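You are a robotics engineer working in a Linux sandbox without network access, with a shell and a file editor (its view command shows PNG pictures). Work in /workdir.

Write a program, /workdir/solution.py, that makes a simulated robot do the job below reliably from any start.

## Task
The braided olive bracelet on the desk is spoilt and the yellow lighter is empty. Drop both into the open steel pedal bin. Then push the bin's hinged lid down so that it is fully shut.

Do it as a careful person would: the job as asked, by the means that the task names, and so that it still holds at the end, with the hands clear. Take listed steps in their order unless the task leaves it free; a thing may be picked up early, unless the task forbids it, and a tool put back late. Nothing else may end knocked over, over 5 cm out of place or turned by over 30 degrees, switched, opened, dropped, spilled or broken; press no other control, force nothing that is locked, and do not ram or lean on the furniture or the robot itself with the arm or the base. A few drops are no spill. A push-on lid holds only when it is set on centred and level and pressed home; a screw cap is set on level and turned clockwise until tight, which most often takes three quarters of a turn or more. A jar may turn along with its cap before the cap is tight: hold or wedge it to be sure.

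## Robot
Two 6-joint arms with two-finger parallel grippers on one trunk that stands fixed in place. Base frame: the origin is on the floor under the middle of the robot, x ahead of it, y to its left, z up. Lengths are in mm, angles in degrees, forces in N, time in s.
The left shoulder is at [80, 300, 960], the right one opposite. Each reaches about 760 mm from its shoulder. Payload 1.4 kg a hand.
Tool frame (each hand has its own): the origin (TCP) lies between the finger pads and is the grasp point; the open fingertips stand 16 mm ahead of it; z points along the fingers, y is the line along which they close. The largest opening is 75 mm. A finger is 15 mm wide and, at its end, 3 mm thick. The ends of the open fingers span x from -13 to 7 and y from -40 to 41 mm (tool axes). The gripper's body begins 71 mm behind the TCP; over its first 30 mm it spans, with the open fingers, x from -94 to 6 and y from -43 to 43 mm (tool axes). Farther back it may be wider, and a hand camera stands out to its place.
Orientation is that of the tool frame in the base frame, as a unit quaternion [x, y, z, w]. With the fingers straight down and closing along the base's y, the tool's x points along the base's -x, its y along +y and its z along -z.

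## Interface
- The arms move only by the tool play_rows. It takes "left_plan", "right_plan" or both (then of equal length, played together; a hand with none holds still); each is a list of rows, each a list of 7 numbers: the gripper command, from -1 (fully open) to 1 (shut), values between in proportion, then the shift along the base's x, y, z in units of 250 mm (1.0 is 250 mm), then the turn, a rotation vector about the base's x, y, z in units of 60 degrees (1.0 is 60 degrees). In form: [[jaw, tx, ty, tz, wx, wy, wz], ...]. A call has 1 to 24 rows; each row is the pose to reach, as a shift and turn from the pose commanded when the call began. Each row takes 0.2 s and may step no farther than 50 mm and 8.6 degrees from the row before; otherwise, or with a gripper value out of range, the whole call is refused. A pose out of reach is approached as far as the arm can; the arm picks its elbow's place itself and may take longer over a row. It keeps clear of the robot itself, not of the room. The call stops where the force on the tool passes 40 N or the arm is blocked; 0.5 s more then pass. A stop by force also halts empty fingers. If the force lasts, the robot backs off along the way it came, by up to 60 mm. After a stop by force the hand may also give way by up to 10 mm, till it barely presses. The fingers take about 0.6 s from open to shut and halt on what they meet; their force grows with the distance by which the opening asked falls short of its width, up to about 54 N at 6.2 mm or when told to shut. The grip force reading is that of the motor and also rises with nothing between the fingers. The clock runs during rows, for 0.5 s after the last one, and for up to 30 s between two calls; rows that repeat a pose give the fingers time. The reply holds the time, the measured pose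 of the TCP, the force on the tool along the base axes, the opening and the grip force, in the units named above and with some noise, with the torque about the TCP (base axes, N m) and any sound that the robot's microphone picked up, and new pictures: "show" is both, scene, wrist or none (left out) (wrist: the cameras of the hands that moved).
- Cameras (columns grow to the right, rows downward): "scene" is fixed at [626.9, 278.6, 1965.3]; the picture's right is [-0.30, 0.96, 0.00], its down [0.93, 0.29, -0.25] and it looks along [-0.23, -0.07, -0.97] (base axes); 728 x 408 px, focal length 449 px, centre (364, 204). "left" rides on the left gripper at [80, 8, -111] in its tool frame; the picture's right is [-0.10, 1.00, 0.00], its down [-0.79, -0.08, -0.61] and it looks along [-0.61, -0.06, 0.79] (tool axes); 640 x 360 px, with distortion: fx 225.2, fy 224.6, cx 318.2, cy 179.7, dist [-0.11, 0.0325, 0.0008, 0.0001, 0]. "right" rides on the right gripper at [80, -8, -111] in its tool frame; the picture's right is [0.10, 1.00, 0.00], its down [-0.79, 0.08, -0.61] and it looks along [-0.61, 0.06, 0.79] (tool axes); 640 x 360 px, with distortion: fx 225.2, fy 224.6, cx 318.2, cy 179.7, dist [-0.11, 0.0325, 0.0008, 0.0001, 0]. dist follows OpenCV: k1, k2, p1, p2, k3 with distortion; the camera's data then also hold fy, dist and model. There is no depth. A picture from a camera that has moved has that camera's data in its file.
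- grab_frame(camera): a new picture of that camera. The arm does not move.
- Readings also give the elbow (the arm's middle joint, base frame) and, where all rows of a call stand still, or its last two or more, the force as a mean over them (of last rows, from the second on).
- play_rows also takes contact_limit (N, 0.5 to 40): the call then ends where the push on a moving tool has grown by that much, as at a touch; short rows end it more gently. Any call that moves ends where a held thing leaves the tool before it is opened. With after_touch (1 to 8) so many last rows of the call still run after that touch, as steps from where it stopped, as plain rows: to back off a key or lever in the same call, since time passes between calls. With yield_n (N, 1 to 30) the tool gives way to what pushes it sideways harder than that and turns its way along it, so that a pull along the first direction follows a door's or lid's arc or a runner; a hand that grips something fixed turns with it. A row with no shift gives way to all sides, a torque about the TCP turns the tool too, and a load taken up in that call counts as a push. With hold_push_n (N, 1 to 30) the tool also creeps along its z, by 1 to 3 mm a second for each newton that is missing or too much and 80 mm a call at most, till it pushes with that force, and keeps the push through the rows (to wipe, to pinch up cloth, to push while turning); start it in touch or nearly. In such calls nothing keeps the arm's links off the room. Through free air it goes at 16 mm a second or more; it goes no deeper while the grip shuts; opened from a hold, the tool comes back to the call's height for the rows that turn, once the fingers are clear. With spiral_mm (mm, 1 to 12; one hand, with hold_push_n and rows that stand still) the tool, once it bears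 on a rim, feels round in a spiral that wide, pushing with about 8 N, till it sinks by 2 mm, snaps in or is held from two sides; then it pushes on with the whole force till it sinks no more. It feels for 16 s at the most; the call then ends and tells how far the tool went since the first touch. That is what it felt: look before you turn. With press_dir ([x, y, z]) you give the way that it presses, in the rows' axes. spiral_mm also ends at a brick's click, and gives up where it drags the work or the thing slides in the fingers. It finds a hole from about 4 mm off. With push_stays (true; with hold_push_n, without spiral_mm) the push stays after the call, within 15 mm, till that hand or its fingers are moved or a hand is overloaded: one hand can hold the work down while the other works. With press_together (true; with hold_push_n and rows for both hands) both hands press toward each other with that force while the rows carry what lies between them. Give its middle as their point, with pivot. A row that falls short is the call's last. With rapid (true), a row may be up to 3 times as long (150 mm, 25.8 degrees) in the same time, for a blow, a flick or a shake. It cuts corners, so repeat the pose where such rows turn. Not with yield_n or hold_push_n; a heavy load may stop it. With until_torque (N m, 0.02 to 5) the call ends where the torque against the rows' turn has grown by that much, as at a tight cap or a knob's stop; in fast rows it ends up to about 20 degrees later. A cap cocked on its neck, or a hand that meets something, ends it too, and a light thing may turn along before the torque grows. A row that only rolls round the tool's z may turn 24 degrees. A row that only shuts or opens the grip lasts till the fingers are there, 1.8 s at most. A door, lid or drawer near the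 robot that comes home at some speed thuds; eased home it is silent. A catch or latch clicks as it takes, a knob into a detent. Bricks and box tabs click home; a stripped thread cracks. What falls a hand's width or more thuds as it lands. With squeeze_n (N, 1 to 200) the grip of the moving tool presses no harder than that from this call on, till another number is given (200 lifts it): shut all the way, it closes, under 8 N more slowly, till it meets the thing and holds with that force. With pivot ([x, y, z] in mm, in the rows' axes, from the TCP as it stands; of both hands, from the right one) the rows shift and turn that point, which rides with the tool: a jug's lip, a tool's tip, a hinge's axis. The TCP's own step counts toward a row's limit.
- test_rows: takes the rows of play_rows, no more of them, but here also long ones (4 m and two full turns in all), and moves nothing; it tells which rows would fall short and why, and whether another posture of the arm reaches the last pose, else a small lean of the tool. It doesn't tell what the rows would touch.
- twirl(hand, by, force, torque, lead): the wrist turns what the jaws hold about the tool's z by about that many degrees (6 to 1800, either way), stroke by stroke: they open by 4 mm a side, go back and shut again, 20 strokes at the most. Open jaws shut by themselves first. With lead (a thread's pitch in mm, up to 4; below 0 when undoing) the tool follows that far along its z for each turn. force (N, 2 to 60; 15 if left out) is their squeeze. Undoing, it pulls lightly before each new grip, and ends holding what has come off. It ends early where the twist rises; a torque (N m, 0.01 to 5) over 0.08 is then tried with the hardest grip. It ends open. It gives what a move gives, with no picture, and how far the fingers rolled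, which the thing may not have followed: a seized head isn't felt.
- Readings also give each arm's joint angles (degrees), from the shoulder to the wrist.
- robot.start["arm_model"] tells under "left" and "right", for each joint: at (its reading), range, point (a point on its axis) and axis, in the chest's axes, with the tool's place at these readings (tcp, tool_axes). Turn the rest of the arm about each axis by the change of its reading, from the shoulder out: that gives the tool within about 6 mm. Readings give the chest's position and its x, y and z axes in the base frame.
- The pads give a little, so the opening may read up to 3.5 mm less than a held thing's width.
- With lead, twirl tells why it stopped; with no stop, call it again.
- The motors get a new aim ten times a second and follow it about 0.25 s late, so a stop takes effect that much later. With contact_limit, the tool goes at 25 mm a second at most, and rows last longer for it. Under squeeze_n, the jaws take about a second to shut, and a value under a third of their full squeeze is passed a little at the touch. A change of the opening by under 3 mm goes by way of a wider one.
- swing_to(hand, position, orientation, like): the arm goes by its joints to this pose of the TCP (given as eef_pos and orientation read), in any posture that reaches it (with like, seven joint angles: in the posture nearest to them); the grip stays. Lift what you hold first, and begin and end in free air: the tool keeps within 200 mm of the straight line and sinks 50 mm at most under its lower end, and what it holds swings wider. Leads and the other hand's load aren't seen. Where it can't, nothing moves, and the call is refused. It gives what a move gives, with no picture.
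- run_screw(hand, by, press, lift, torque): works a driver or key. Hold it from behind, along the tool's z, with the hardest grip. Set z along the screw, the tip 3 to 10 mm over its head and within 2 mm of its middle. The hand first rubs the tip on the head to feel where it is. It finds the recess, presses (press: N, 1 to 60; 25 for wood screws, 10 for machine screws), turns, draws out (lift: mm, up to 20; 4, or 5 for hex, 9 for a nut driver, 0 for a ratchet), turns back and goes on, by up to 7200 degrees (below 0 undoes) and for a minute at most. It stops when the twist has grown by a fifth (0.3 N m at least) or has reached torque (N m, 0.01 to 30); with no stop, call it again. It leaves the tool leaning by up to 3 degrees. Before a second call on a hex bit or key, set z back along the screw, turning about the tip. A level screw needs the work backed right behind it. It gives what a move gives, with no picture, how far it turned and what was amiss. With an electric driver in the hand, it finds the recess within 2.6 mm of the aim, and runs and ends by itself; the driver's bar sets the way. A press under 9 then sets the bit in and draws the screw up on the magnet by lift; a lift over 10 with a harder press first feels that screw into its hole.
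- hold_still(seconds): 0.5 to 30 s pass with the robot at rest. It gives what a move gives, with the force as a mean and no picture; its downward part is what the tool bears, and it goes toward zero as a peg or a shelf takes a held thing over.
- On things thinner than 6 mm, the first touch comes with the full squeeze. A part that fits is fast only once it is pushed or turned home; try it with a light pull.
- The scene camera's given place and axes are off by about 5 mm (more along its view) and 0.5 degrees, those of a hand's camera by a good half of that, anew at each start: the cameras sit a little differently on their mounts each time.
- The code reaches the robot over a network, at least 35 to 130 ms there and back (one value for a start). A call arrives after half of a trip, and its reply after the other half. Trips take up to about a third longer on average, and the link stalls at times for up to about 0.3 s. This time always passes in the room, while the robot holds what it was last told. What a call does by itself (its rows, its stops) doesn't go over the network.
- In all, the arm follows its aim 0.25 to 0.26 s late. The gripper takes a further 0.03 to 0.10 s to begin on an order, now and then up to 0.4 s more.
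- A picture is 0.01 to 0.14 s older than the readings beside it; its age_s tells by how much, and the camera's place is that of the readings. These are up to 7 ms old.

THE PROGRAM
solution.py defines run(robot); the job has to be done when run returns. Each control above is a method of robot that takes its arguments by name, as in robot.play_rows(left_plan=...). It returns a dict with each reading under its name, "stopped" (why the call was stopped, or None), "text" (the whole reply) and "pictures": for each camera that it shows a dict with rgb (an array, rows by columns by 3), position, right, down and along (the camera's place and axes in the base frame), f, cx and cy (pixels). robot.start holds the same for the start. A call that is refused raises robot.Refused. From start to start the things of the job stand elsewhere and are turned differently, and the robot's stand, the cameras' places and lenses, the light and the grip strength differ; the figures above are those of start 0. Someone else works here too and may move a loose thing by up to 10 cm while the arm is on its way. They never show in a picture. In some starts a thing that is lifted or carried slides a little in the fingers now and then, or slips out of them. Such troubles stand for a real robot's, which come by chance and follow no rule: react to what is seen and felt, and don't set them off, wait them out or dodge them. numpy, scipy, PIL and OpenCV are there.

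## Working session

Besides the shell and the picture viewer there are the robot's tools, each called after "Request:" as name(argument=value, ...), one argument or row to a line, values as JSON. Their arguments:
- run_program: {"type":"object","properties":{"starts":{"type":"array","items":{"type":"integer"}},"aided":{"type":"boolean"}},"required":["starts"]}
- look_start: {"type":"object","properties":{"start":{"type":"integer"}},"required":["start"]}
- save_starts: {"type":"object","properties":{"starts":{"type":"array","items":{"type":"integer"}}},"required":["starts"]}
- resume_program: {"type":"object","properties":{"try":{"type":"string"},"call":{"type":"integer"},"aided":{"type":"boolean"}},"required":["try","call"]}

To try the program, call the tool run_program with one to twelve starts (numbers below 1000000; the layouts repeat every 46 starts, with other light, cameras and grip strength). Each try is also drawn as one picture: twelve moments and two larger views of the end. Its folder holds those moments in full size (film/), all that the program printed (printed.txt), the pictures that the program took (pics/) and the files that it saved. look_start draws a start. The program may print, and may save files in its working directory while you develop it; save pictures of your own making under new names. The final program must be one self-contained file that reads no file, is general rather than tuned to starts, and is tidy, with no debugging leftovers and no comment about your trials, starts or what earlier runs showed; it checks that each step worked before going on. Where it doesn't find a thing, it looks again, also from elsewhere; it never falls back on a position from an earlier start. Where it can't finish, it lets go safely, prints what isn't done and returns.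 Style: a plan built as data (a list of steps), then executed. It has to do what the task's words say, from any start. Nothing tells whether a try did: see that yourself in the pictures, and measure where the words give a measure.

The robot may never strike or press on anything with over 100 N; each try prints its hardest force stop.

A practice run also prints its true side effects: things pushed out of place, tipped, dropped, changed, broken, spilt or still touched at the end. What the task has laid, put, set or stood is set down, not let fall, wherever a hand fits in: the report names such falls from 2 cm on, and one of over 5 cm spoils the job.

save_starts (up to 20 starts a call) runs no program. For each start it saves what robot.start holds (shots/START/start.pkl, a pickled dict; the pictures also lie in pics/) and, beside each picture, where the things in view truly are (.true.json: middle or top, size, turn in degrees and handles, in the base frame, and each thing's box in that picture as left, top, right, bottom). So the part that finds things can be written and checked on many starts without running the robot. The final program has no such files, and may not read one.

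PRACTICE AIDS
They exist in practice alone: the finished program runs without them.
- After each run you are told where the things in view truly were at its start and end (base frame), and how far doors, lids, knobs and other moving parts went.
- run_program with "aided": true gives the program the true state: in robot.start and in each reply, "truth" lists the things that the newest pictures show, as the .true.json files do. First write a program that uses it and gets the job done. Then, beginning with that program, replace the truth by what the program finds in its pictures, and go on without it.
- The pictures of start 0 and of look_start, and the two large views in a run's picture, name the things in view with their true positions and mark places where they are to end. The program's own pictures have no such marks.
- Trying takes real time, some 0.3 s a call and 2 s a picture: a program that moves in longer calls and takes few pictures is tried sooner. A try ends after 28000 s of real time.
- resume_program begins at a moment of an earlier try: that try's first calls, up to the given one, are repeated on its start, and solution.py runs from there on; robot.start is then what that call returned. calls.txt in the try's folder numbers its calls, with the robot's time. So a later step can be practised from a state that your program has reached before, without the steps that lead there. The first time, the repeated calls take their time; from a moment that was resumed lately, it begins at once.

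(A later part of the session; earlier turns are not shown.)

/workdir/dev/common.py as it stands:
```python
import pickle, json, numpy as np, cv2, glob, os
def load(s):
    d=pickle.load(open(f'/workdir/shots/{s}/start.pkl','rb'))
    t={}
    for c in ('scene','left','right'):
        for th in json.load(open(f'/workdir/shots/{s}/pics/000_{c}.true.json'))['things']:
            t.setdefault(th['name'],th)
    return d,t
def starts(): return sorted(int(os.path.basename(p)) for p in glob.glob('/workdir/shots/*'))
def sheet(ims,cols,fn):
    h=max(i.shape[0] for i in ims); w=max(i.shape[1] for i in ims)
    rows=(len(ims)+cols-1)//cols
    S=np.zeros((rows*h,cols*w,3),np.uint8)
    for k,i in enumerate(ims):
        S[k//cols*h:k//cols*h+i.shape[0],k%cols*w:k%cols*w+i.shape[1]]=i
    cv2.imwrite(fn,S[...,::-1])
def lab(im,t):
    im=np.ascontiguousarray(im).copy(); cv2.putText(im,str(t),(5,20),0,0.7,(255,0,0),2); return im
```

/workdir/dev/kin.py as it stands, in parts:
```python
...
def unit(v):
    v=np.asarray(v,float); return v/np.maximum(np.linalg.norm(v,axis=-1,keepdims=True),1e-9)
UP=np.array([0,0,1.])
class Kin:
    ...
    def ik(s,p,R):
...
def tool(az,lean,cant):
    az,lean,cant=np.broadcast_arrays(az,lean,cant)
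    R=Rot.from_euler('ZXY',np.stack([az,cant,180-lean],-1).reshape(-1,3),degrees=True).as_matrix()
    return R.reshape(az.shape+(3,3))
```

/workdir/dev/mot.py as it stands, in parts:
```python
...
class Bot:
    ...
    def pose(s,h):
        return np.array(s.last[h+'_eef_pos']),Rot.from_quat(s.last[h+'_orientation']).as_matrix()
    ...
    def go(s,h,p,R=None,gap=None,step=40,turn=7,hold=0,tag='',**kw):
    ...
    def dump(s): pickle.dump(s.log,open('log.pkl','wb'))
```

View /workdir/view/a.png

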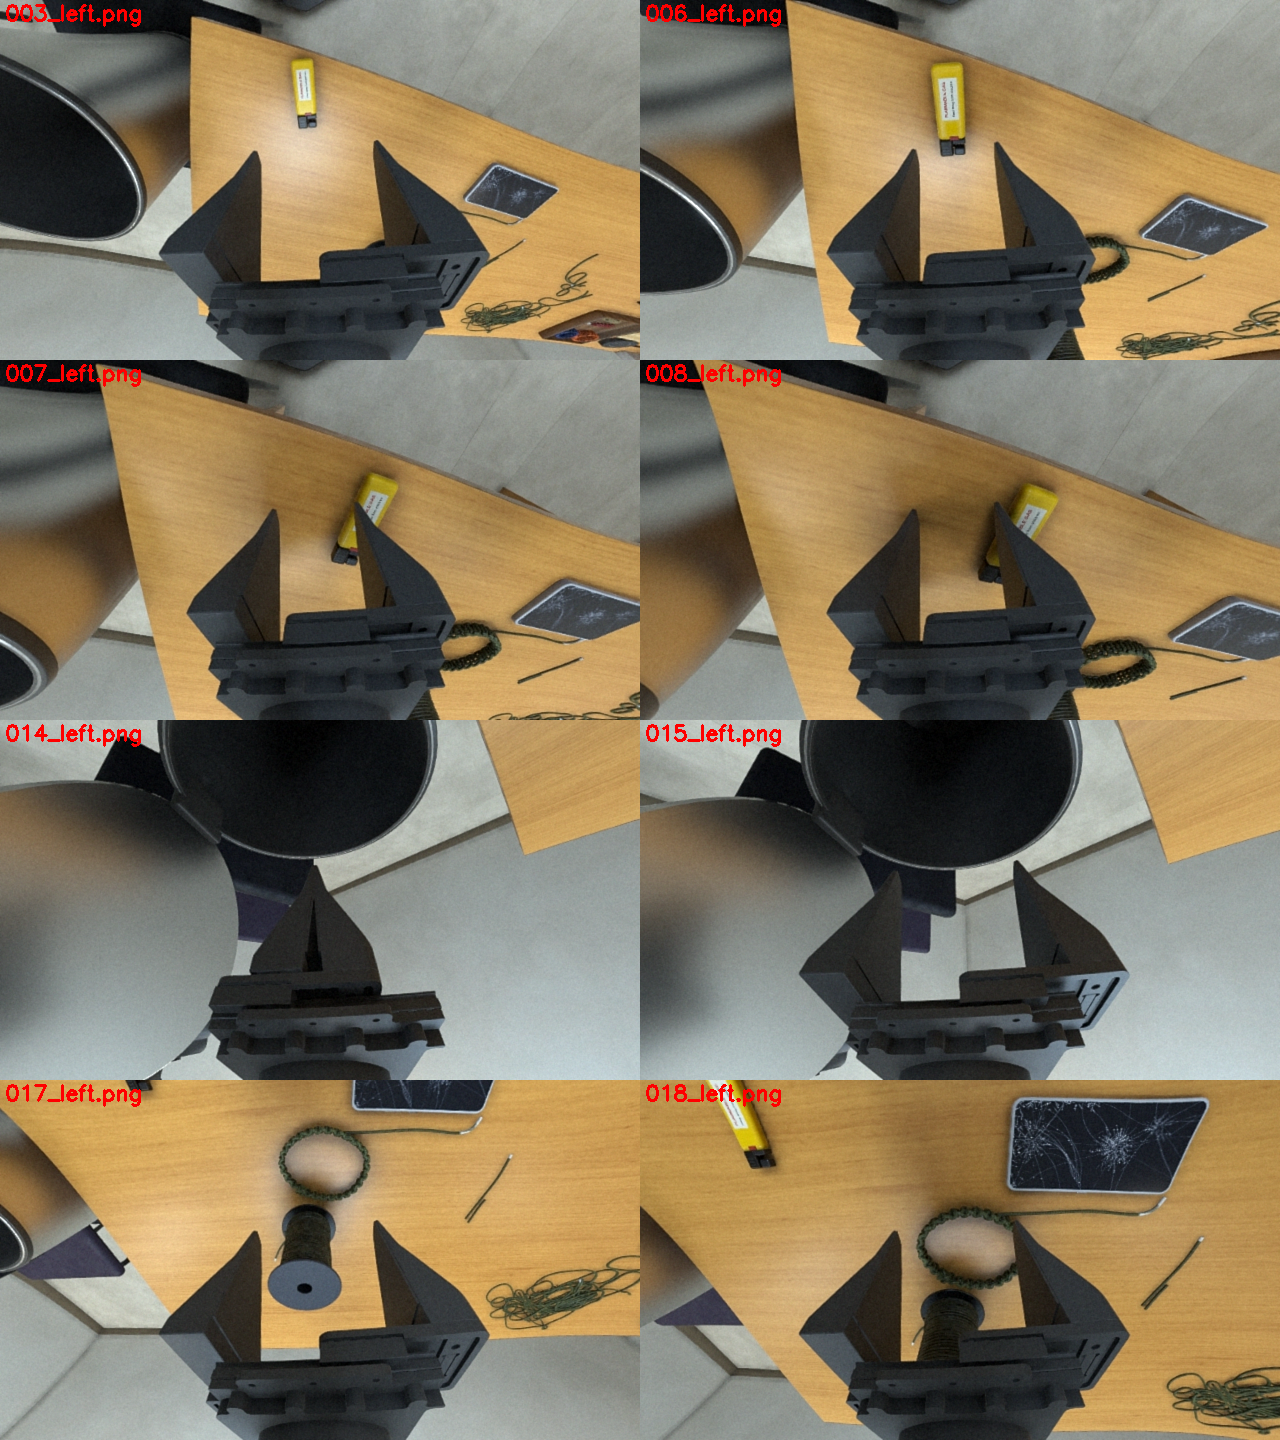

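```bash
cd /workdir/dev; cat > e2.py <<'E'
def run(robot):
    b=Bot(robot); T=b.truth; h='left'
    N='olive bracelet with the bare white core'
    c=np.array(T[N]['centre'])
    p0,R0=b.pose(h)
    b.go(h,p0+[0,0,60],tag='up')
    R=tool(0,0,0)
    for z in (120,60,35):
        c=np.array(T[N]['centre']); g=c+[0,57,0]
        b.go(h,g+[-20 if z>100 else 0,0,z],R,gap=50,tag='above',show='wrist')
    c=np.array(T[N]['centre']); g=c+[0,57,0]
    b.go(h,g+[0,0,35],R,tag='above',show='wrist')
    r=b.go(h,g+[0,0,-15],R,step=4,tag='touch',contact_limit=6,show='wrist')
    p,R1=b.pose(h)
    b.go(h,p+[0,0,2],R1,tag='ease')
    p,R1=b.pose(h)
    r=b.go(h,p,R1,gap=0,hold=1,tag='shut',show='wrist')
    b.go(h,p+[0,0,60],R1,tag='lift',show='both')
    b.go(h,p+[-60,0,260],tool(0,20,0),tag='lift',show='both')
    print(T[N],T['bracelet tail'])
    B=np.array(T['pedal bin']['centre'])
    b.go(h,[450,200,1060],tool(-20,45,0),tag='mid',show='both')
    b.go(h,[B[0],B[1],1060],tool(-45,75,0),tag='over',show='both')
    print(T[N],T['bracelet tail'])
    b.go(h,[B[0],B[1],950],tool(-45,60,0),tag='over',show='both')
    p,R1=b.pose(h)
    r=b.go(h,p,R1,gap=75,hold=4,tag='drop',show='both'); print(r['text'][-400:])
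    print(T[N],T['bracelet tail'])
    b.go(h,[450,200,1000],tool(0,30,0),tag='back',show='scene')
    h='right'
    lid=T['pedal bin lid']; H=np.array(lid['pivot']); u=unit((B-H)*[1,1,0]); az=np.degrees(np.arctan2(u[1],u[0]))
    p0,R0=b.pose(h)
    b.go(h,p0+[-40,-80,30],gap=0,tag='away')
    def at(th,rho=200,off=25):
        t=np.radians(th); return H+rho*(np.cos(t)*u+np.sin(t)*UP)+off*(-np.sin(t)*u+np.cos(t)*UP)
    def put(th,off,**k):
        R=tool(az-20,30+20*th/94,0)
        r=b.go(h,at(th,200,off)-16*R[:,2],R,tag='lid%d'%th,step=15,**k)
        print('   lid',T['pedal bin lid']['now'],T['pedal bin lid']['centre'],T['pedal bin']['centre'],[l for l in r['text'].split('\n') if 'sound' in l])
    put(94,80,show='both')
    for th in (94,88,80,70,55,40,25,12,5):
        put(th,22,show='both')
    put(0,0,show='both',contact_limit=8)
    put(20,60,show='both')
    b.go(h,[330,-400,950],tool(0,0,0),show='both')
    b.dump()
E
cat kin.py mot.py e2.py > ../solution.py
```

```text
(no output)
```

Request:
run_program(
  starts=[2],
  aided=true,
)

```text
start 2: the program ran to its end; ended at 47 s after 29 calls; force stops 0; side effects: none; picture: runs/005_start2/film.png
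truly, at the start (base frame, mm): olive bracelet with the bare white core middle [494.0, 397.0, 760.0], turned -90.0 degrees; pedal bin middle [480.0, -150.0, 652.0], turned 145.0 degrees; yellow lighter middle [341.0, 133.0, 756.0], turned -159.0 degrees; pedal bin lid middle [395.0, -271.0, 954.0], turned to 94.0 degrees (shut 0.0, open 94.0); cracked phone middle [391.0, 515.0, 754.0], turned -92.0 degrees; bracelet tail middle [453.0, 515.0, 752.0]; olive spool middle [597.0, 367.0, 818.0], turned -90.0 degrees; loose spool end middle [628.0, 317.0, 755.0]; lighter button middle [372.0, 151.0, 755.0], slid to -0.0 (shut 0.0, open 4.0); black chair middle [498.0, -215.0, 414.0], turned -180.0 degrees
truly, at the end (base frame, mm): olive bracelet with the bare white core middle [494.0, 396.0, 760.0], turned -90.0 degrees; pedal bin middle [480.0, -150.0, 652.0], turned 145.0 degrees; yellow lighter middle [341.0, 133.0, 756.0], turned -159.0 degrees; pedal bin lid middle [481.0, -149.0, 843.0], turned to -0.0 degrees (shut 0.0, open 94.0); lighter button middle [372.0, 151.0, 755.0], slid to -0.0 (shut 0.0, open 4.0); olive spool middle [599.0, 364.0, 818.0], turned -91.0 degrees; loose spool end middle [630.0, 315.0, 755.0]; bracelet tail middle [453.0, 514.0, 752.0]; cracked phone middle [391.0, 515.0, 754.0], turned -92.0 degrees
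truly, parts that move: pedal bin lid turns from 0 (shut) to 94 (open) degrees: 94 at the start, -0 to 94 on the way, -0 at the end; lighter button slides from 0 (shut) to 4 (open) mm: -0 at the start, -0 to -0 on the way, -0 at the end; phone side key slides from 0 (shut) to 2 (open) mm: -0 at the start, -0 to -0 on the way, -0 at the end; pedal turns from 0 (shut) to 6 (open) degrees: -0 at the start, -0 to -0 on the way, -0 at the end
2  1.4 -0.4] F [-5.1, 1.0, -3.2] gap 75.0 0.1 stop None 
away right t 24.4 to [ 339. -490.  916.] err [-0.4 -0.2 -5.3] [ 0.1  0.8 -0.3] F [-0.6, 0.7, -1.8] gap 0.0 26.7 stop None 
lid94 right t 27.9 to [ 344. -337. 1033.] err [-0.  -2.2  3.9] [ 0.1 -0.  -0.6] F [2.0, -3.6, 4.8] gap 0.0 26.4 stop None 
   lid 94.0 [395.0, -271.0, 954.0] [480.0, -150.0, 652.0] []
lid94 right t 29.4 to [ 377. -289. 1037.] err [-0.4  1.2  4.6] [ 0.  -1.4  0.5] F [0.0, -1.7, 3.0] gap 0.0 25.9 stop None 
   lid 91.3 [399.0, -267.0, 955.0] [480.0, -150.0, 652.0] []
lid88 right t 30.5 to [ 390. -272. 1040.] err [-1.5  0.5 -2.5] [-0.  -0.   0.3] F [-2.7, 0.0, -1.5] gap 0.0 26.3 stop None 
   lid 85.2 [406.0, -256.0, 956.0] [480.0, -150.0, 652.0] []
lid80 right t 31.6 to [ 406. -249. 1041.] err [-0.2 -0.3 -2.8] [0.2 0.6 0.2] F [-5.5, 0.2, -4.1] gap 0.0 26.7 stop None 
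   lid 77.3 [416.0, -241.0, 955.0] [480.0, -150.0, 652.0] []
lid70 right t 32.9 to [ 426. -220. 1036.] err [-1.1  0.4  0.5] [-0.1  0.2 -0. ] F [-2.3, -0.9, -2.1] gap 0.0 26.2 stop None 
   lid 64.3 [432.0, -218.0, 949.0] [480.0, -150.0, 652.0] []
lid55 right t 34.4 to [ 455. -180. 1017.] err [-0.3 -2.   0.9] [-0.1  0.1 -0.2] F [0.6, -1.2, 0.6] gap 0.0 26.8 stop None 
   lid -0.0 [481.0, -149.0, 843.0] [480.0, -150.0, 652.0] []
lid40 right t 35.9 to [ 480. -145.  987.] err [ 1.1 -0.2  0.1] [ 0.1 -0.2  0.2] F [-7.7, -2.3, -3.4] gap 0.0 26.2 stop None 
   lid -0.0 [481.0, -149.0, 843.0] [480.0, -150.0, 652.0] []
lid25 right t 37.4 to [ 499. -117.  947.] err [1.  0.9 2.2] [-0.2 -0.4 -0.1] F [-2.1, -2.4, -0.1] gap 0.0 26.1 stop None 
   lid -0.0 [481.0, -149.0, 843.0] [480.0, -150.0, 652.0] []
lid12 right t 38.9 to [ 510. -101.  906.] err [-0.1  0.2  0. ] [0.1 0.2 0.2] F [-5.8, -2.9, -1.3] gap 0.0 26.8 stop None 
   lid -0.0 [481.0, -149.0, 843.0] [480.0, -150.0, 652.0] []
lid5 right t 40.0 to [514. -96. 882.] err [ 0.2 -0.7  0.9] [ 0.  -0.2 -0.2] F [-5.8, -3.1, 0.2] gap 0.0 26.4 stop None 
   lid -0.0 [481.0, -149.0, 843.0] [480.0, -150.0, 652.0] []
lid0 right t 42.3 to [516. -94. 843.] err [21.7 10.6 27.1] [ 2.6 -5.5  0.2] F [0.4, 0.4, 4.8] gap 0.0 26.5 stop None 
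   lid -0.0 [481.0, -149.0, 843.0] [480.0, -150.0, 652.0] []
lid20 right t 44.6 to [ 497. -121.  967.] err [-21.4  -7.1 -38.4] [-3.1  6.4 -0.7] F [3.0, 2.5, -2.3] gap 0.0 26.9 stop None 
   lid -0.0 [481.0, -149.0, 843.0] [480.0, -150.0, 652.0] []
 right t 46.9 to [ 330. -400.  950.] err [1.2 0.8 8.9] [ 0.5 -1.   0.5] F [-6.4, 1.7, -4.2] gap 0.0 26.5 stop None
```

```bash
cd /workdir/runs/005_start2; grep -E "^(up|above|again|near|touch|ease|shut|lift|mid|over|drop|back) " printed.txt | cut -c1-200; cd /workdir/dev; python3 -c "
import pickle
L=pickle.load(open('/workdir/runs/005_start2/log.pkl','rb'))
base=set(L[0][1])
for tag,r in L:
    ex={k:r[k] for k in r if k not in base and 'mean' not in k and 'joints allow' not in k and k!='pictures'}
    br=[t['centre'] for t in r['truth'] if 'olive br' in t['name']]
    if ex or tag in('above','touch'): print(tag,ex,br)
from common import *
import glob
fs=sorted(glob.glob('/workdir/runs/005_start2/pics/*left.png'))
sheet([lab(cv2.imread(f)[...,::-1],os.path.basename(f)) for f in fs[3:7]],2,'/workdir/view/a.png')"
```

```text
up left t 1.1 to [332. 531. 949.] err [-0.7 -0.9 -7. ] [-0.7  0.9  0. ] F [-2.5, -3.3, -2.7] gap 75.0 0.0 stop None 
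above left t 2.7 to [474. 454. 880.] err [0.7 2.1 8.7] [ 0.8 -1.1 -0.2] F [-11.8, -3.8, -2.0] gap 50.0 0.1 stop None 
above left t 3.8 to [494. 454. 820.] err [2.  3.1 8.3] [ 0.3 -1.1  0.3] F [-0.1, 1.4, 1.4] gap 50.0 0.2 stop None 
above left t 4.7 to [494. 454. 795.] err [-0.4 -1.5 -5.1] [-0.3  0.8 -0.1] F [-7.7, -2.5, 2.9] gap 50.0 0.1 stop None 
above left t 5.5 to [494. 454. 795.] err [-0.7 -1.9 -6.7] [-0.2  0.9 -0.2] F [3.4, 0.8, 0.8] gap 50.0 0.1 stop None 
touch left t 6.8 to [494. 454. 745.] err [-2.3 -2.1 39.9] [-0.2  0.9 -0.2] F [7.6, 2.8, -0.7] gap 50.0 0.0 stop stopped in row 3 (left hand): the force on the tool changed by as much as was asked; the
ease left t 7.6 to [492. 452. 787.] err [-0.3  0.2 -1.9] [ 0.   0.1 -0. ] F [4.6, 1.5, -0.4] gap 50.0 0.1 stop None 
shut left t 9.1 to [491. 452. 785.] err [-0.8 -0.1 -0.4] [ 0.1 -0.  -0. ] F [6.7, 1.4, -0.2] gap 0.0 38.3 stop None 
lift left t 10.1 to [491. 452. 845.] err [-0.4  0.5 -1.1] [-0.1  0.   0.2] F [4.8, 1.5, -2.0] gap 0.0 38.7 stop None 
lift left t 12.0 to [ 431.  452. 1045.] err [ 2.5 -2.  -2.9] [-0.3  0.8  0.3] F [-0.3, -0.3, -3.5] gap 0.0 38.5 stop None 
mid left t 14.1 to [ 450.  200. 1060.] err [1.  1.2 5.4] [ 0.1 -0.8 -0.2] F [4.8, -1.1, 3.5] gap 0.0 38.6 stop None 
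over left t 16.6 to [ 480. -150. 1060.] err [-2.9  2.8  4.5] [-0.6 -0.3  0.2] F [-4.5, 4.7, -1.5] gap 0.0 38.7 stop None 
over left t 18.1 to [ 480. -150.  950.] err [ 1.7 -2.9  5.3] [-0.3 -0.4  0. ] F [0.9, -0.7, 0.1] gap 0.0 38.4 stop None 
drop left t 20.2 to [ 482. -153.  955.] err [-0.1 -0.2 -0.3] [-0.1 -0.  -0.2] F [-2.1, 1.0, 0.9] gap 75.0 0.2 stop None 
back left t 22.7 to [ 450.  200. 1000.] err [ -0.8  -0.4 -14.5] [ 0.2  1.4 -0.4] F [-5.1, 1.0, -3.2] gap 75.0 0.1 stop None 
above {} [[494.0, 397.0, 760.0]]
above {} [[494.0, 397.0, 760.0]]
above {} [[494.0, 397.0, 760.0]]
above {} [[494.0, 397.0, 760.0]]
touch {'stopped in row 3 (left hand)': "the force on the tool changed by as much as was asked; the commanded pose now lies on the row's line, as far along as the tool got"} [[494.0, 397.0, 760.0]]
lid55 {'heard': 'thud'} [[494.0, 396.0, 760.0]]
```

View /workdir/view/a.png

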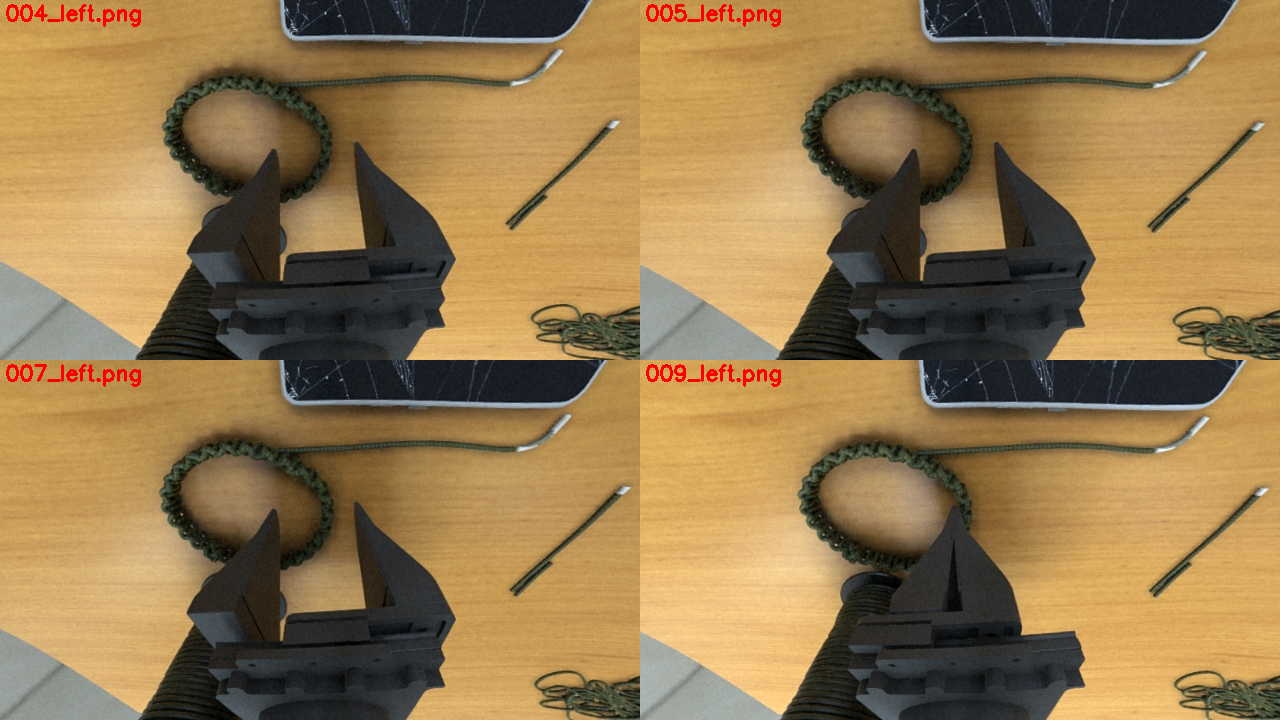

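Request:
save_starts(
  starts=[60,61,62,63,64,65,66,67,68,69,70,71,72,73,74,75,76,77,78,79],
)

```text
shots/60: start.pkl, pics/000_scene.true.json, pics/000_right.true.json, pics/000_left.true.json
shots/61: start.pkl, pics/000_scene.true.json, pics/000_right.true.json, pics/000_left.true.json
shots/62: start.pkl, pics/000_scene.true.json, pics/000_right.true.json, pics/000_left.true.json
shots/63: start.pkl, pics/000_scene.true.json, pics/000_right.true.json, pics/000_left.true.json
shots/64: start.pkl, pics/000_scene.true.json, pics/000_right.true.json, pics/000_left.true.json
shots/65: start.pkl, pics/000_scene.true.json, pics/000_right.true.json, pics/000_left.true.json
shots/66: start.pkl, pics/000_scene.true.json, pics/000_right.true.json, pics/000_left.true.json
shots/67: start.pkl, pics/000_scene.true.json, pics/000_right.true.json, pics/000_left.true.json
shots/68: start.pkl, pics/000_scene.true.json, pics/000_right.true.json, pics/000_left.true.json
shots/69: start.pkl, pics/000_scene.true.json, pics/000_right.true.json, pics/000_left.true.json
shots/70: start.pkl, pics/000_scene.true.json, pics/000_right.true.json, pics/000_left.true.json
shots/71: start.pkl, pics/000_scene.true.json, pics/000_right.true.json, pics/000_left.true.json
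shots/72: start.pkl, pics/000_scene.true.json, pics/000_right.true.json, pics/000_left.true.json
shots/73: start.pkl, pics/000_scene.true.json, pics/000_right.true.json, pics/000_left.true.json
shots/74: start.pkl, pics/000_scene.true.json, pics/000_right.true.json, pics/000_left.true.json
shots/75: start.pkl, pics/000_scene.true.json, pics/000_right.true.json, pics/000_left.true.json
shots/76: start.pkl, pics/000_scene.true.json, pics/000_right.true.json, pics/000_left.true.json
shots/77: start.pkl, pics/000_scene.true.json, pics/000_right.true.json, pics/000_left.true.json
shots/78: start.pkl, pics/000_scene.true.json, pics/000_right.true.json, pics/000_left.true.json
shots/79: start.pkl, pics/000_scene.true.json, pics/000_right.true.json, pics/000_left.true.json
```

Request:
save_starts(
  starts=[80,81,82,83,84,85,86,87,88,89,90,91,92,97,115,117,120,121,129,135],
)

```text
shots/80: start.pkl, pics/000_scene.true.json, pics/000_right.true.json, pics/000_left.true.json
shots/81: start.pkl, pics/000_scene.true.json, pics/000_right.true.json, pics/000_left.true.json
shots/82: start.pkl, pics/000_scene.true.json, pics/000_right.true.json, pics/000_left.true.json
shots/83: start.pkl, pics/000_scene.true.json, pics/000_right.true.json, pics/000_left.true.json
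shots/84: start.pkl, pics/000_scene.true.json, pics/000_right.true.json, pics/000_left.true.json
shots/85: start.pkl, pics/000_scene.true.json, pics/000_right.true.json, pics/000_left.true.json
shots/86: start.pkl, pics/000_scene.true.json, pics/000_right.true.json, pics/000_left.true.json
shots/87: start.pkl, pics/000_scene.true.json, pics/000_right.true.json, pics/000_left.true.json
shots/88: start.pkl, pics/000_scene.true.json, pics/000_right.true.json, pics/000_left.true.json
start 89: the simulator could not run this start; take another
shots/90: start.pkl, pics/000_scene.true.json, pics/000_right.true.json, pics/000_left.true.json
shots/91: start.pkl, pics/000_scene.true.json, pics/000_right.true.json, pics/000_left.true.json
shots/92: start.pkl, pics/000_scene.true.json, pics/000_right.true.json, pics/000_left.true.json
shots/97: start.pkl, pics/000_scene.true.json, pics/000_right.true.json, pics/000_left.true.json
shots/115: start.pkl, pics/000_scene.true.json, pics/000_right.true.json, pics/000_left.true.json
shots/117: start.pkl, pics/000_scene.true.json, pics/000_right.true.json, pics/000_left.true.json
shots/120: start.pkl, pics/000_scene.true.json, pics/000_right.true.json, pics/000_left.true.json
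shots/121: start.pkl, pics/000_scene.true.json, pics/000_right.true.json, pics/000_left.true.json
shots/129: start.pkl, pics/000_scene.true.json, pics/000_right.true.json, pics/000_left.true.json
shots/135: start.pkl, pics/000_scene.true.json, pics/000_right.true.json, pics/000_left.true.json
```

```bash
cd /workdir/dev; cat > cam.py <<'E'
import cv2
def project(pic,P):
    d=np.asarray(P,float)-pic['position']
    z=d@pic['along']; ok=z>5; z=np.where(ok,z,1)
    x=d@pic['right']/z; y=d@pic['down']/z; r2=x*x+y*y
    k1,k2,p1,p2,k3=pic.get('dist',np.zeros(5))
    g=1+r2*(k1+r2*(k2+r2*k3))
    u=pic['cx']+pic['f']*(x*g+2*p1*x*y+p2*(r2+2*x*x))
    v=pic['cy']+pic.get('fy',pic['f'])*(y*g+p1*(r2+2*y*y)+2*p2*x*y)
    return np.stack([np.where(ok,u,-1e4),np.where(ok,v,-1e4)],-1).clip(-1e4,1e4)
def top(pic,img,c,z,half,res):
    g=np.arange(-half,half+res/2,res); X,Y=np.meshgrid(c[0]+g,c[1]+g,indexing='ij')
    uv=project(pic,np.stack([X,Y,0*X+z],-1)).astype(np.float32)
    return cv2.remap(img,uv[...,0],uv[...,1],cv2.INTER_LINEAR)
E
cat > v1.py <<'E'
from common import *; from kin import *
exec(open('cam.py').read())
def truth(s):
    t={}
    for k in starts():
        if k%46==s%46: t.update(load(k)[1])
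    return t
if __name__=='__main__':
    ims=[]; ims2=[]
    for s in starts()[:60]:
        d,t=load(s); t=truth(s); p=d['pictures']['scene']
        ims.append(lab(top(p,p['rgb'],t['yellow lighter']['centre'],758,60,1),s))
        ims2.append(lab(top(p,p['rgb'],t['pedal bin']['centre'],825,260,2.5),s))
    sheet(ims,12,'/workdir/view/a.png'); sheet(ims2[:35],7,'/workdir/view/b.png')
E
python3 v1.py
```

```text
(no output)
```

View /workdir/view/a.png

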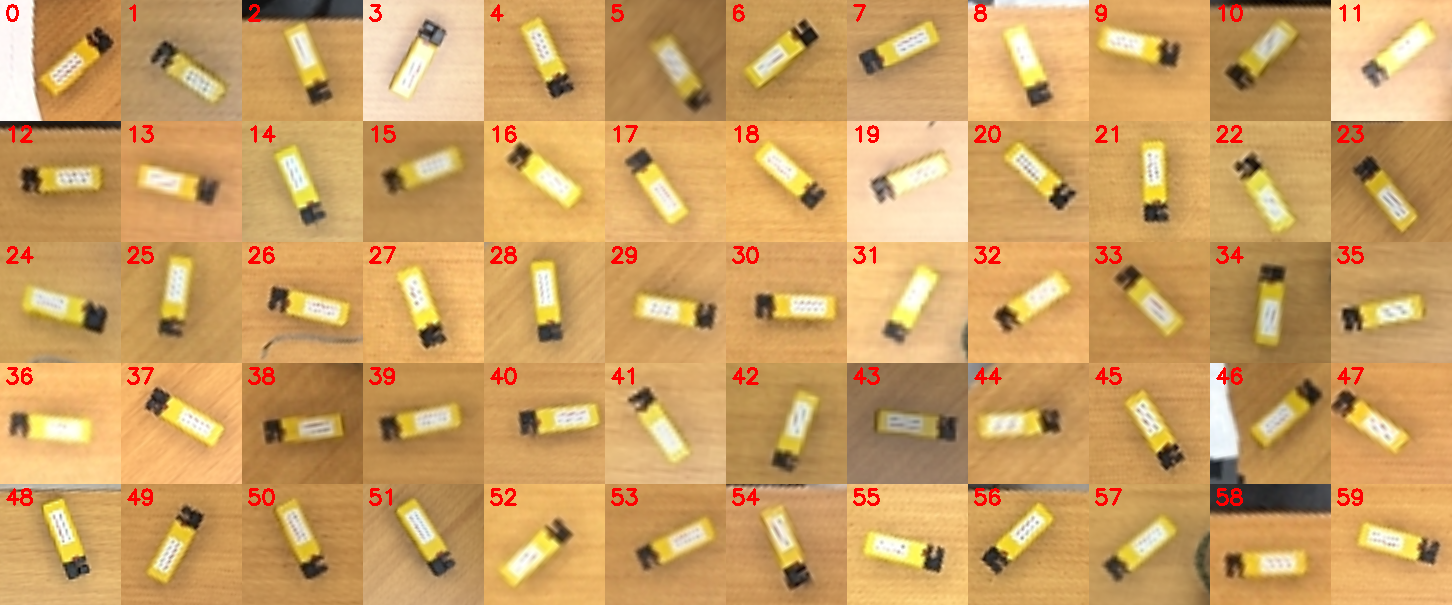

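View /workdir/view/b.png

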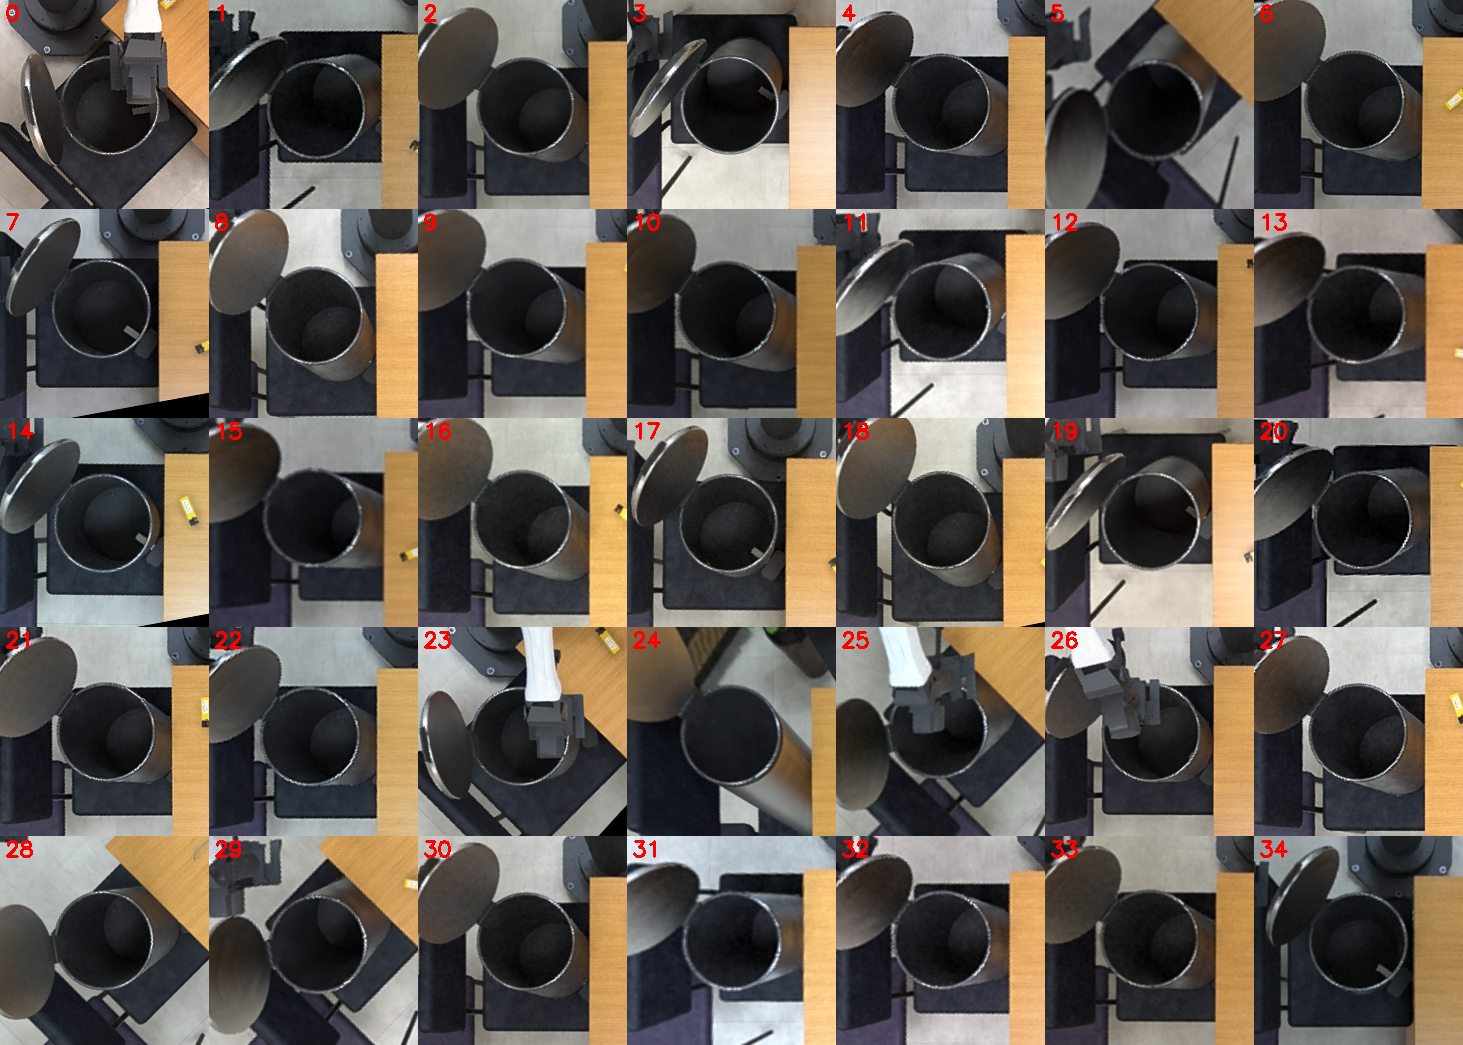

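```bash
cd /workdir/dev; cat >> common.py <<'E'
_T={}
def truth(s):
    if not _T:
        for k in starts(): _T.setdefault(k%46,{}).update(load(k)[1])
    return _T[s%46]
BR='olive bracelet with the bare white core'
E
python3 -c "
from common import *; from kin import *
exec(open('cam.py').read())
ims=[]
R=set()
for s in starts():
    d,t=load(s); t=truth(s); p=d['pictures']['scene']
    if s<46: R.add((tuple((np.round(np.array(d['right_eef_pos'])/10)*10).astype(int).tolist()),tuple(t['pedal bin']['centre'][:2]),tuple(np.round(d['right_orientation'],1).tolist())))
    if p['position'][2]<1850 or p['position'][2]>2400: print(s,p['position'],p['f'])
    if s in (0,1,2,5,6,8,10,11,13,15,19,22,24,26,28,29,31,35,41,43,44,45,51,57): ims.append(lab(top(p,p['rgb'],t[BR]['centre'],760,240,2),s))
for r in sorted(R): print(r)
print([ (s,load(s)[0]['left_eef_pos'][2]) for s in range(46) if abs(load(s)[0]['left_eef_pos'][2]-887)>8])
sheet(ims,6,'/workdir/view/a.png')"
```

```text
24 [1027.6  509.7 1506.6] 380.0
((290, -380, 880), (530.0, -200.0), (-0.0, 1.0, -0.0, 0.0))
((310, -300, 880), (580.0, -150.0), (0.0, 1.0, 0.0, 0.0))
((380, -410, 880), (480.0, -150.0), (-0.0, 1.0, -0.0, 0.0))
((380, -410, 880), (530.0, -150.0), (-0.0, 1.0, -0.0, -0.0))
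((380, -410, 890), (480.0, -150.0), (0.0, 1.0, 0.0, 0.0))
((390, -300, 880), (516.0, 233.0), (-0.0, 1.0, 0.0, -0.0))
((390, -300, 880), (658.0, -191.0), (-0.0, 1.0, -0.0, -0.0))
((390, -220, 890), (480.0, -200.0), (0.0, 1.0, 0.0, 0.0))
((400, -300, 880), (481.0, 198.0), (-0.0, 1.0, -0.0, 0.0))
((400, -300, 880), (516.0, 233.0), (-0.0, 1.0, 0.0, 0.0))
((400, -300, 880), (552.0, 198.0), (-0.0, 1.0, -0.0, 0.0))
((400, -300, 880), (587.0, 233.0), (-0.0, 1.0, 0.0, 0.0))
((400, -300, 880), (630.0, -100.0), (-0.0, 1.0, 0.0, 0.0))
((400, -300, 880), (658.0, -191.0), (-0.0, 1.0, -0.0, -0.0))
((400, -300, 880), (658.0, -120.0), (-0.0, 1.0, -0.0, 0.0))
((400, -300, 880), (729.0, -120.0), (-0.0, 1.0, -0.0, 0.0))
[(29, 865.5)]
```

View /workdir/view/a.png

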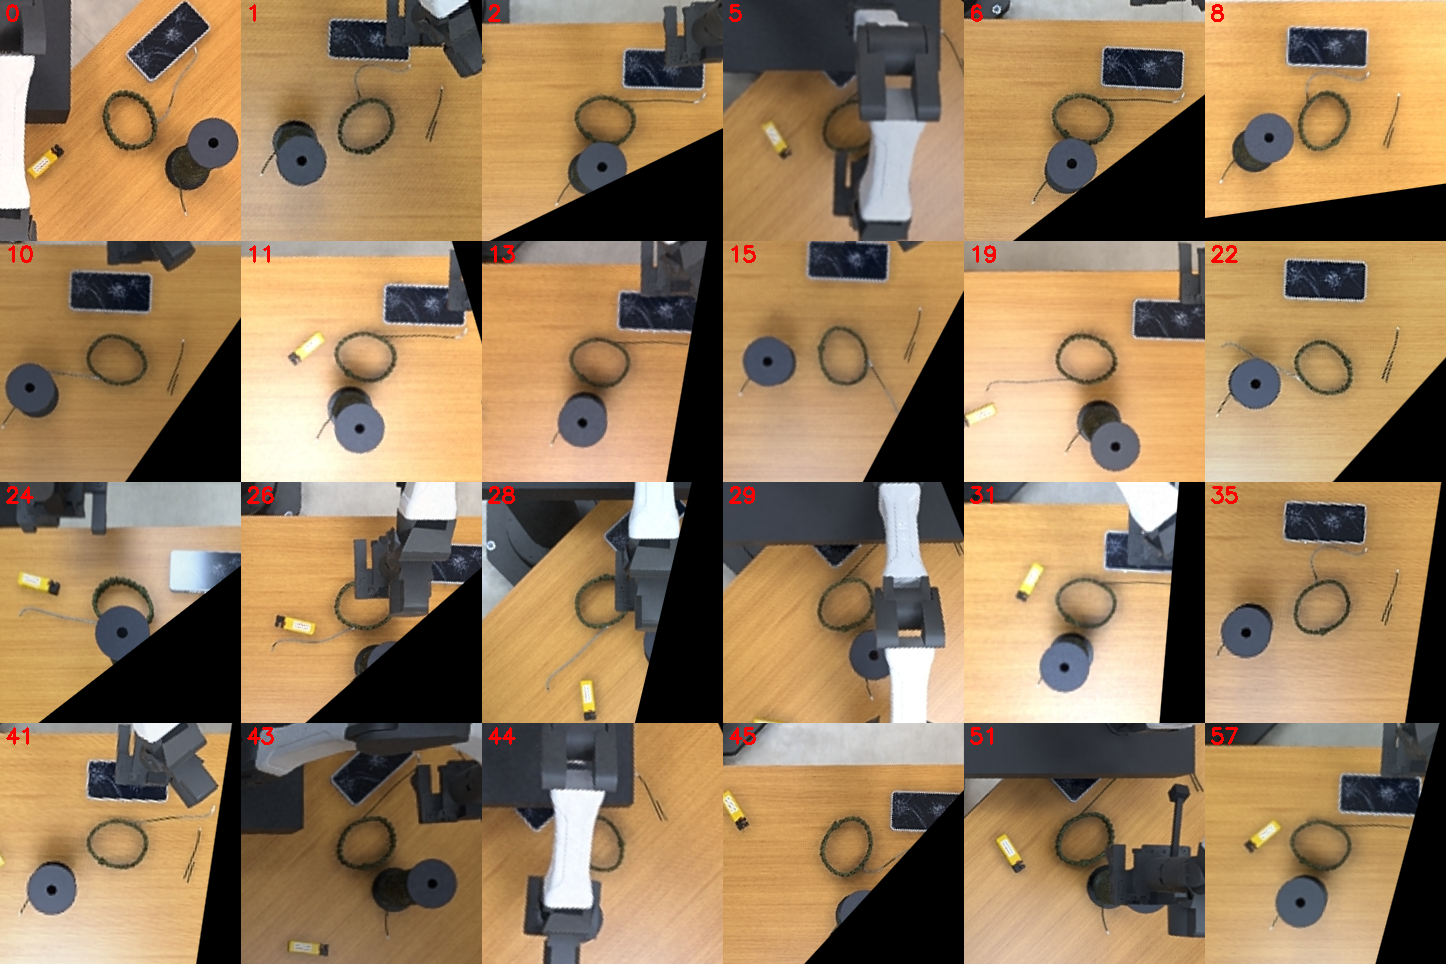

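```bash
cd /workdir/dev; cat > e3.py <<'E'
def run(robot):
    b=Bot(robot); h='left'
    p0,R0=b.pose(h)
    b.go(h,p0+[0,0,120],tag='up')
    R=tool(-25,90,0)
    b.go(h,[640,60,1200],R,tag='a',show='scene')
    b.go(h,[620,20,1230],R@Rot.from_euler('z',90,degrees=True).as_matrix(),tag='b',show='scene')
    b.go(h,[620,20,1230],R@Rot.from_euler('z',90,degrees=True).as_matrix(),gap=0,tag='b',show='scene')
    b.go(h,[450,200,1000],tool(-15,0,0),gap=45,tag='c',show='both')
    b.dump()
E
cat kin.py mot.py e3.py > ../solution.py
```

```text
(no output)
```

Request:
run_program(
  starts=[48],
  aided=true,
)

```text
start 48: the program ran to its end; ended at 13 s after 5 calls; force stops 0; side effects: none; picture: runs/008_start48/film.png
truly, at the start (base frame, mm): olive bracelet with the bare white core middle [494.0, 397.0, 760.0], turned -90.0 degrees; pedal bin middle [480.0, -150.0, 652.0], turned 145.0 degrees; yellow lighter middle [341.0, 133.0, 756.0], turned -159.0 degrees; pedal bin lid middle [395.0, -271.0, 954.0], turned to 94.0 degrees (shut 0.0, open 94.0); cracked phone middle [391.0, 515.0, 754.0], turned -92.0 degrees; bracelet tail middle [453.0, 515.0, 752.0]; cord offcut middle [537.0, 647.0, 752.0]; cord offcut middle [574.0, 643.0, 752.0]; olive spool middle [597.0, 367.0, 818.0], turned -90.0 degrees; loose spool end middle [628.0, 317.0, 755.0]; lighter button middle [372.0, 151.0, 755.0], slid to -0.0 (shut 0.0, open 4.0); black chair middle [498.0, -215.0, 414.0], turned -180.0 degrees
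truly, at the end (base frame, mm): olive bracelet with the bare white core middle [494.0, 397.0, 760.0], turned -90.0 degrees; pedal bin middle [480.0, -150.0, 652.0], turned 145.0 degrees; yellow lighter middle [341.0, 133.0, 756.0], turned -159.0 degrees; pedal bin lid middle [395.0, -271.0, 954.0], turned to 94.0 degrees (shut 0.0, open 94.0); olive spool middle [597.0, 367.0, 818.0], turned -90.0 degrees; loose spool end middle [628.0, 317.0, 755.0]; black chair middle [498.0, -215.0, 414.0], turned -180.0 degrees
truly, parts that move: pedal bin lid turns from 0 (shut) to 94 (open) degrees: 94 at the start, 94 to 94 on the way, 94 at the end; lighter button slides from 0 (shut) to 4 (open) mm: -0 at the start, -0 to -0 on the way, -0 at the end
up left t 1.2 to [ 333.  530. 1008.] err [ 4.5  2.9 -0.8] [ 1.1 -1.6  0.1] F [-4.8, -4.6, -4.0] gap 75.0 0.1 stop None 
a left t 4.8 to [ 640.   60. 1200.] err [-6.9 -1.7  2.4] [ 0.6  1.7 -1.6] F [-10.2, 5.3, -6.3] gap 75.0 0.1 stop None 
b left t 8.0 to [ 620.   20. 1230.] err [ 2.1 -0.9  0.2] [-0.  -0.4 -0.6] F [0.0, -0.3, 0.7] gap 75.0 0.0 stop None 
b left t 9.2 to [ 620.   20. 1230.] err [ 1.6 -0.1 -1.8] [-0.  -0.3  0.1] F [2.2, -2.0, 1.6] gap 0.0 38.6 stop None 
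c left t 12.8 to [ 450.  200. 1000.] err [ 60.5 -58.2  63.2] [ 11.4 -29.  -21.5] F [1.6, -0.4, -3.1] gap 45.4 0.2 stop None
```

```bash
cd /workdir/dev; python3 -c "
import pickle
from common import *; from kin import *
exec(open('cam.py').read())
L=pickle.load(open('/workdir/runs/008_start48/log.pkl','rb'))
print(L[-1][1]['text'][:700])
d=load(48)[0]; k=Kin(d,'left')
ims=[]
for tag,r in L[1:4]:
    p=np.array(r['left_eef_pos']); R=Rot.from_quat(r['left_orientation']).as_matrix(); pic=r['pictures']['scene']
    q,_,(S,E,V,W)=k.ik(p,R)
    side=1 if tag=='a' else 0
    a=np.arange(-130,130,0.5); zz=np.arange(-330,40,0.5)
    A,Z=np.meshgrid(a,zz,indexing='ij')
    P=np.stack([A*0-20,A,Z],-1) if side else np.stack([A-20,A*0,Z],-1)
    uv=project(pic,P@R.T+p).astype(np.float32)
    im=cv2.remap(pic['rgb'],uv[...,0],uv[...,1],cv2.INTER_CUBIC)
    im=(255*(im/255.)**0.6).astype(np.uint8)
    for z in range(-300,41,50):
        for x in range(-100,101,50):
            c=(int((z+330)*2),int((x+(0 if side else 20)+130)*2)); cv2.circle(im,c,2,(255,0,0),-1); cv2.putText(im,'%d,%d'%(x,z),c,0,0.3,(0,0,255))
    ims.append(im)
ims.append(L[-1][1]['pictures']['scene']['rgb'])
sheet(ims,2,'/workdir/view/a.png')"
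```

```text
time_s: 12.8
left_eef_pos: [510.5, 141.8, 1063.2]
left_orientation: [0.306, 0.914, 0.129, 0.234]
left_contact_force: [1.6, -0.4, -3.1]
left_moment: [-0.16, -0.41, -0.03]
left_finger_gap: 45.4
left_grip_force: 0.2
left_joint angles: [26.8, 42.8, 0.0, 29.0, 82.7, 108.1, -14.4]
left_elbow: [238.0, 209.9, 1154.1]
left hand out of reach, approached as far as the arm can: row 14 (row 14: joint 4 at its end (1 is at the shoulder); short by 5.0 mm and 3.0 degrees)
right_eef_pos: [378.8, -408.4, 885.4]
right_orientation: [-0.005, 1.0, -0.004, 0.001]
right_contact_force: [0.4, 0.7, 0.5]
right_moment: [0.01, 0.01, 0.03]
right_finger_gap: 75.0
right_grip_force: 0.1
right_joint angles: [-16.5, 26.0, 0.0,
```

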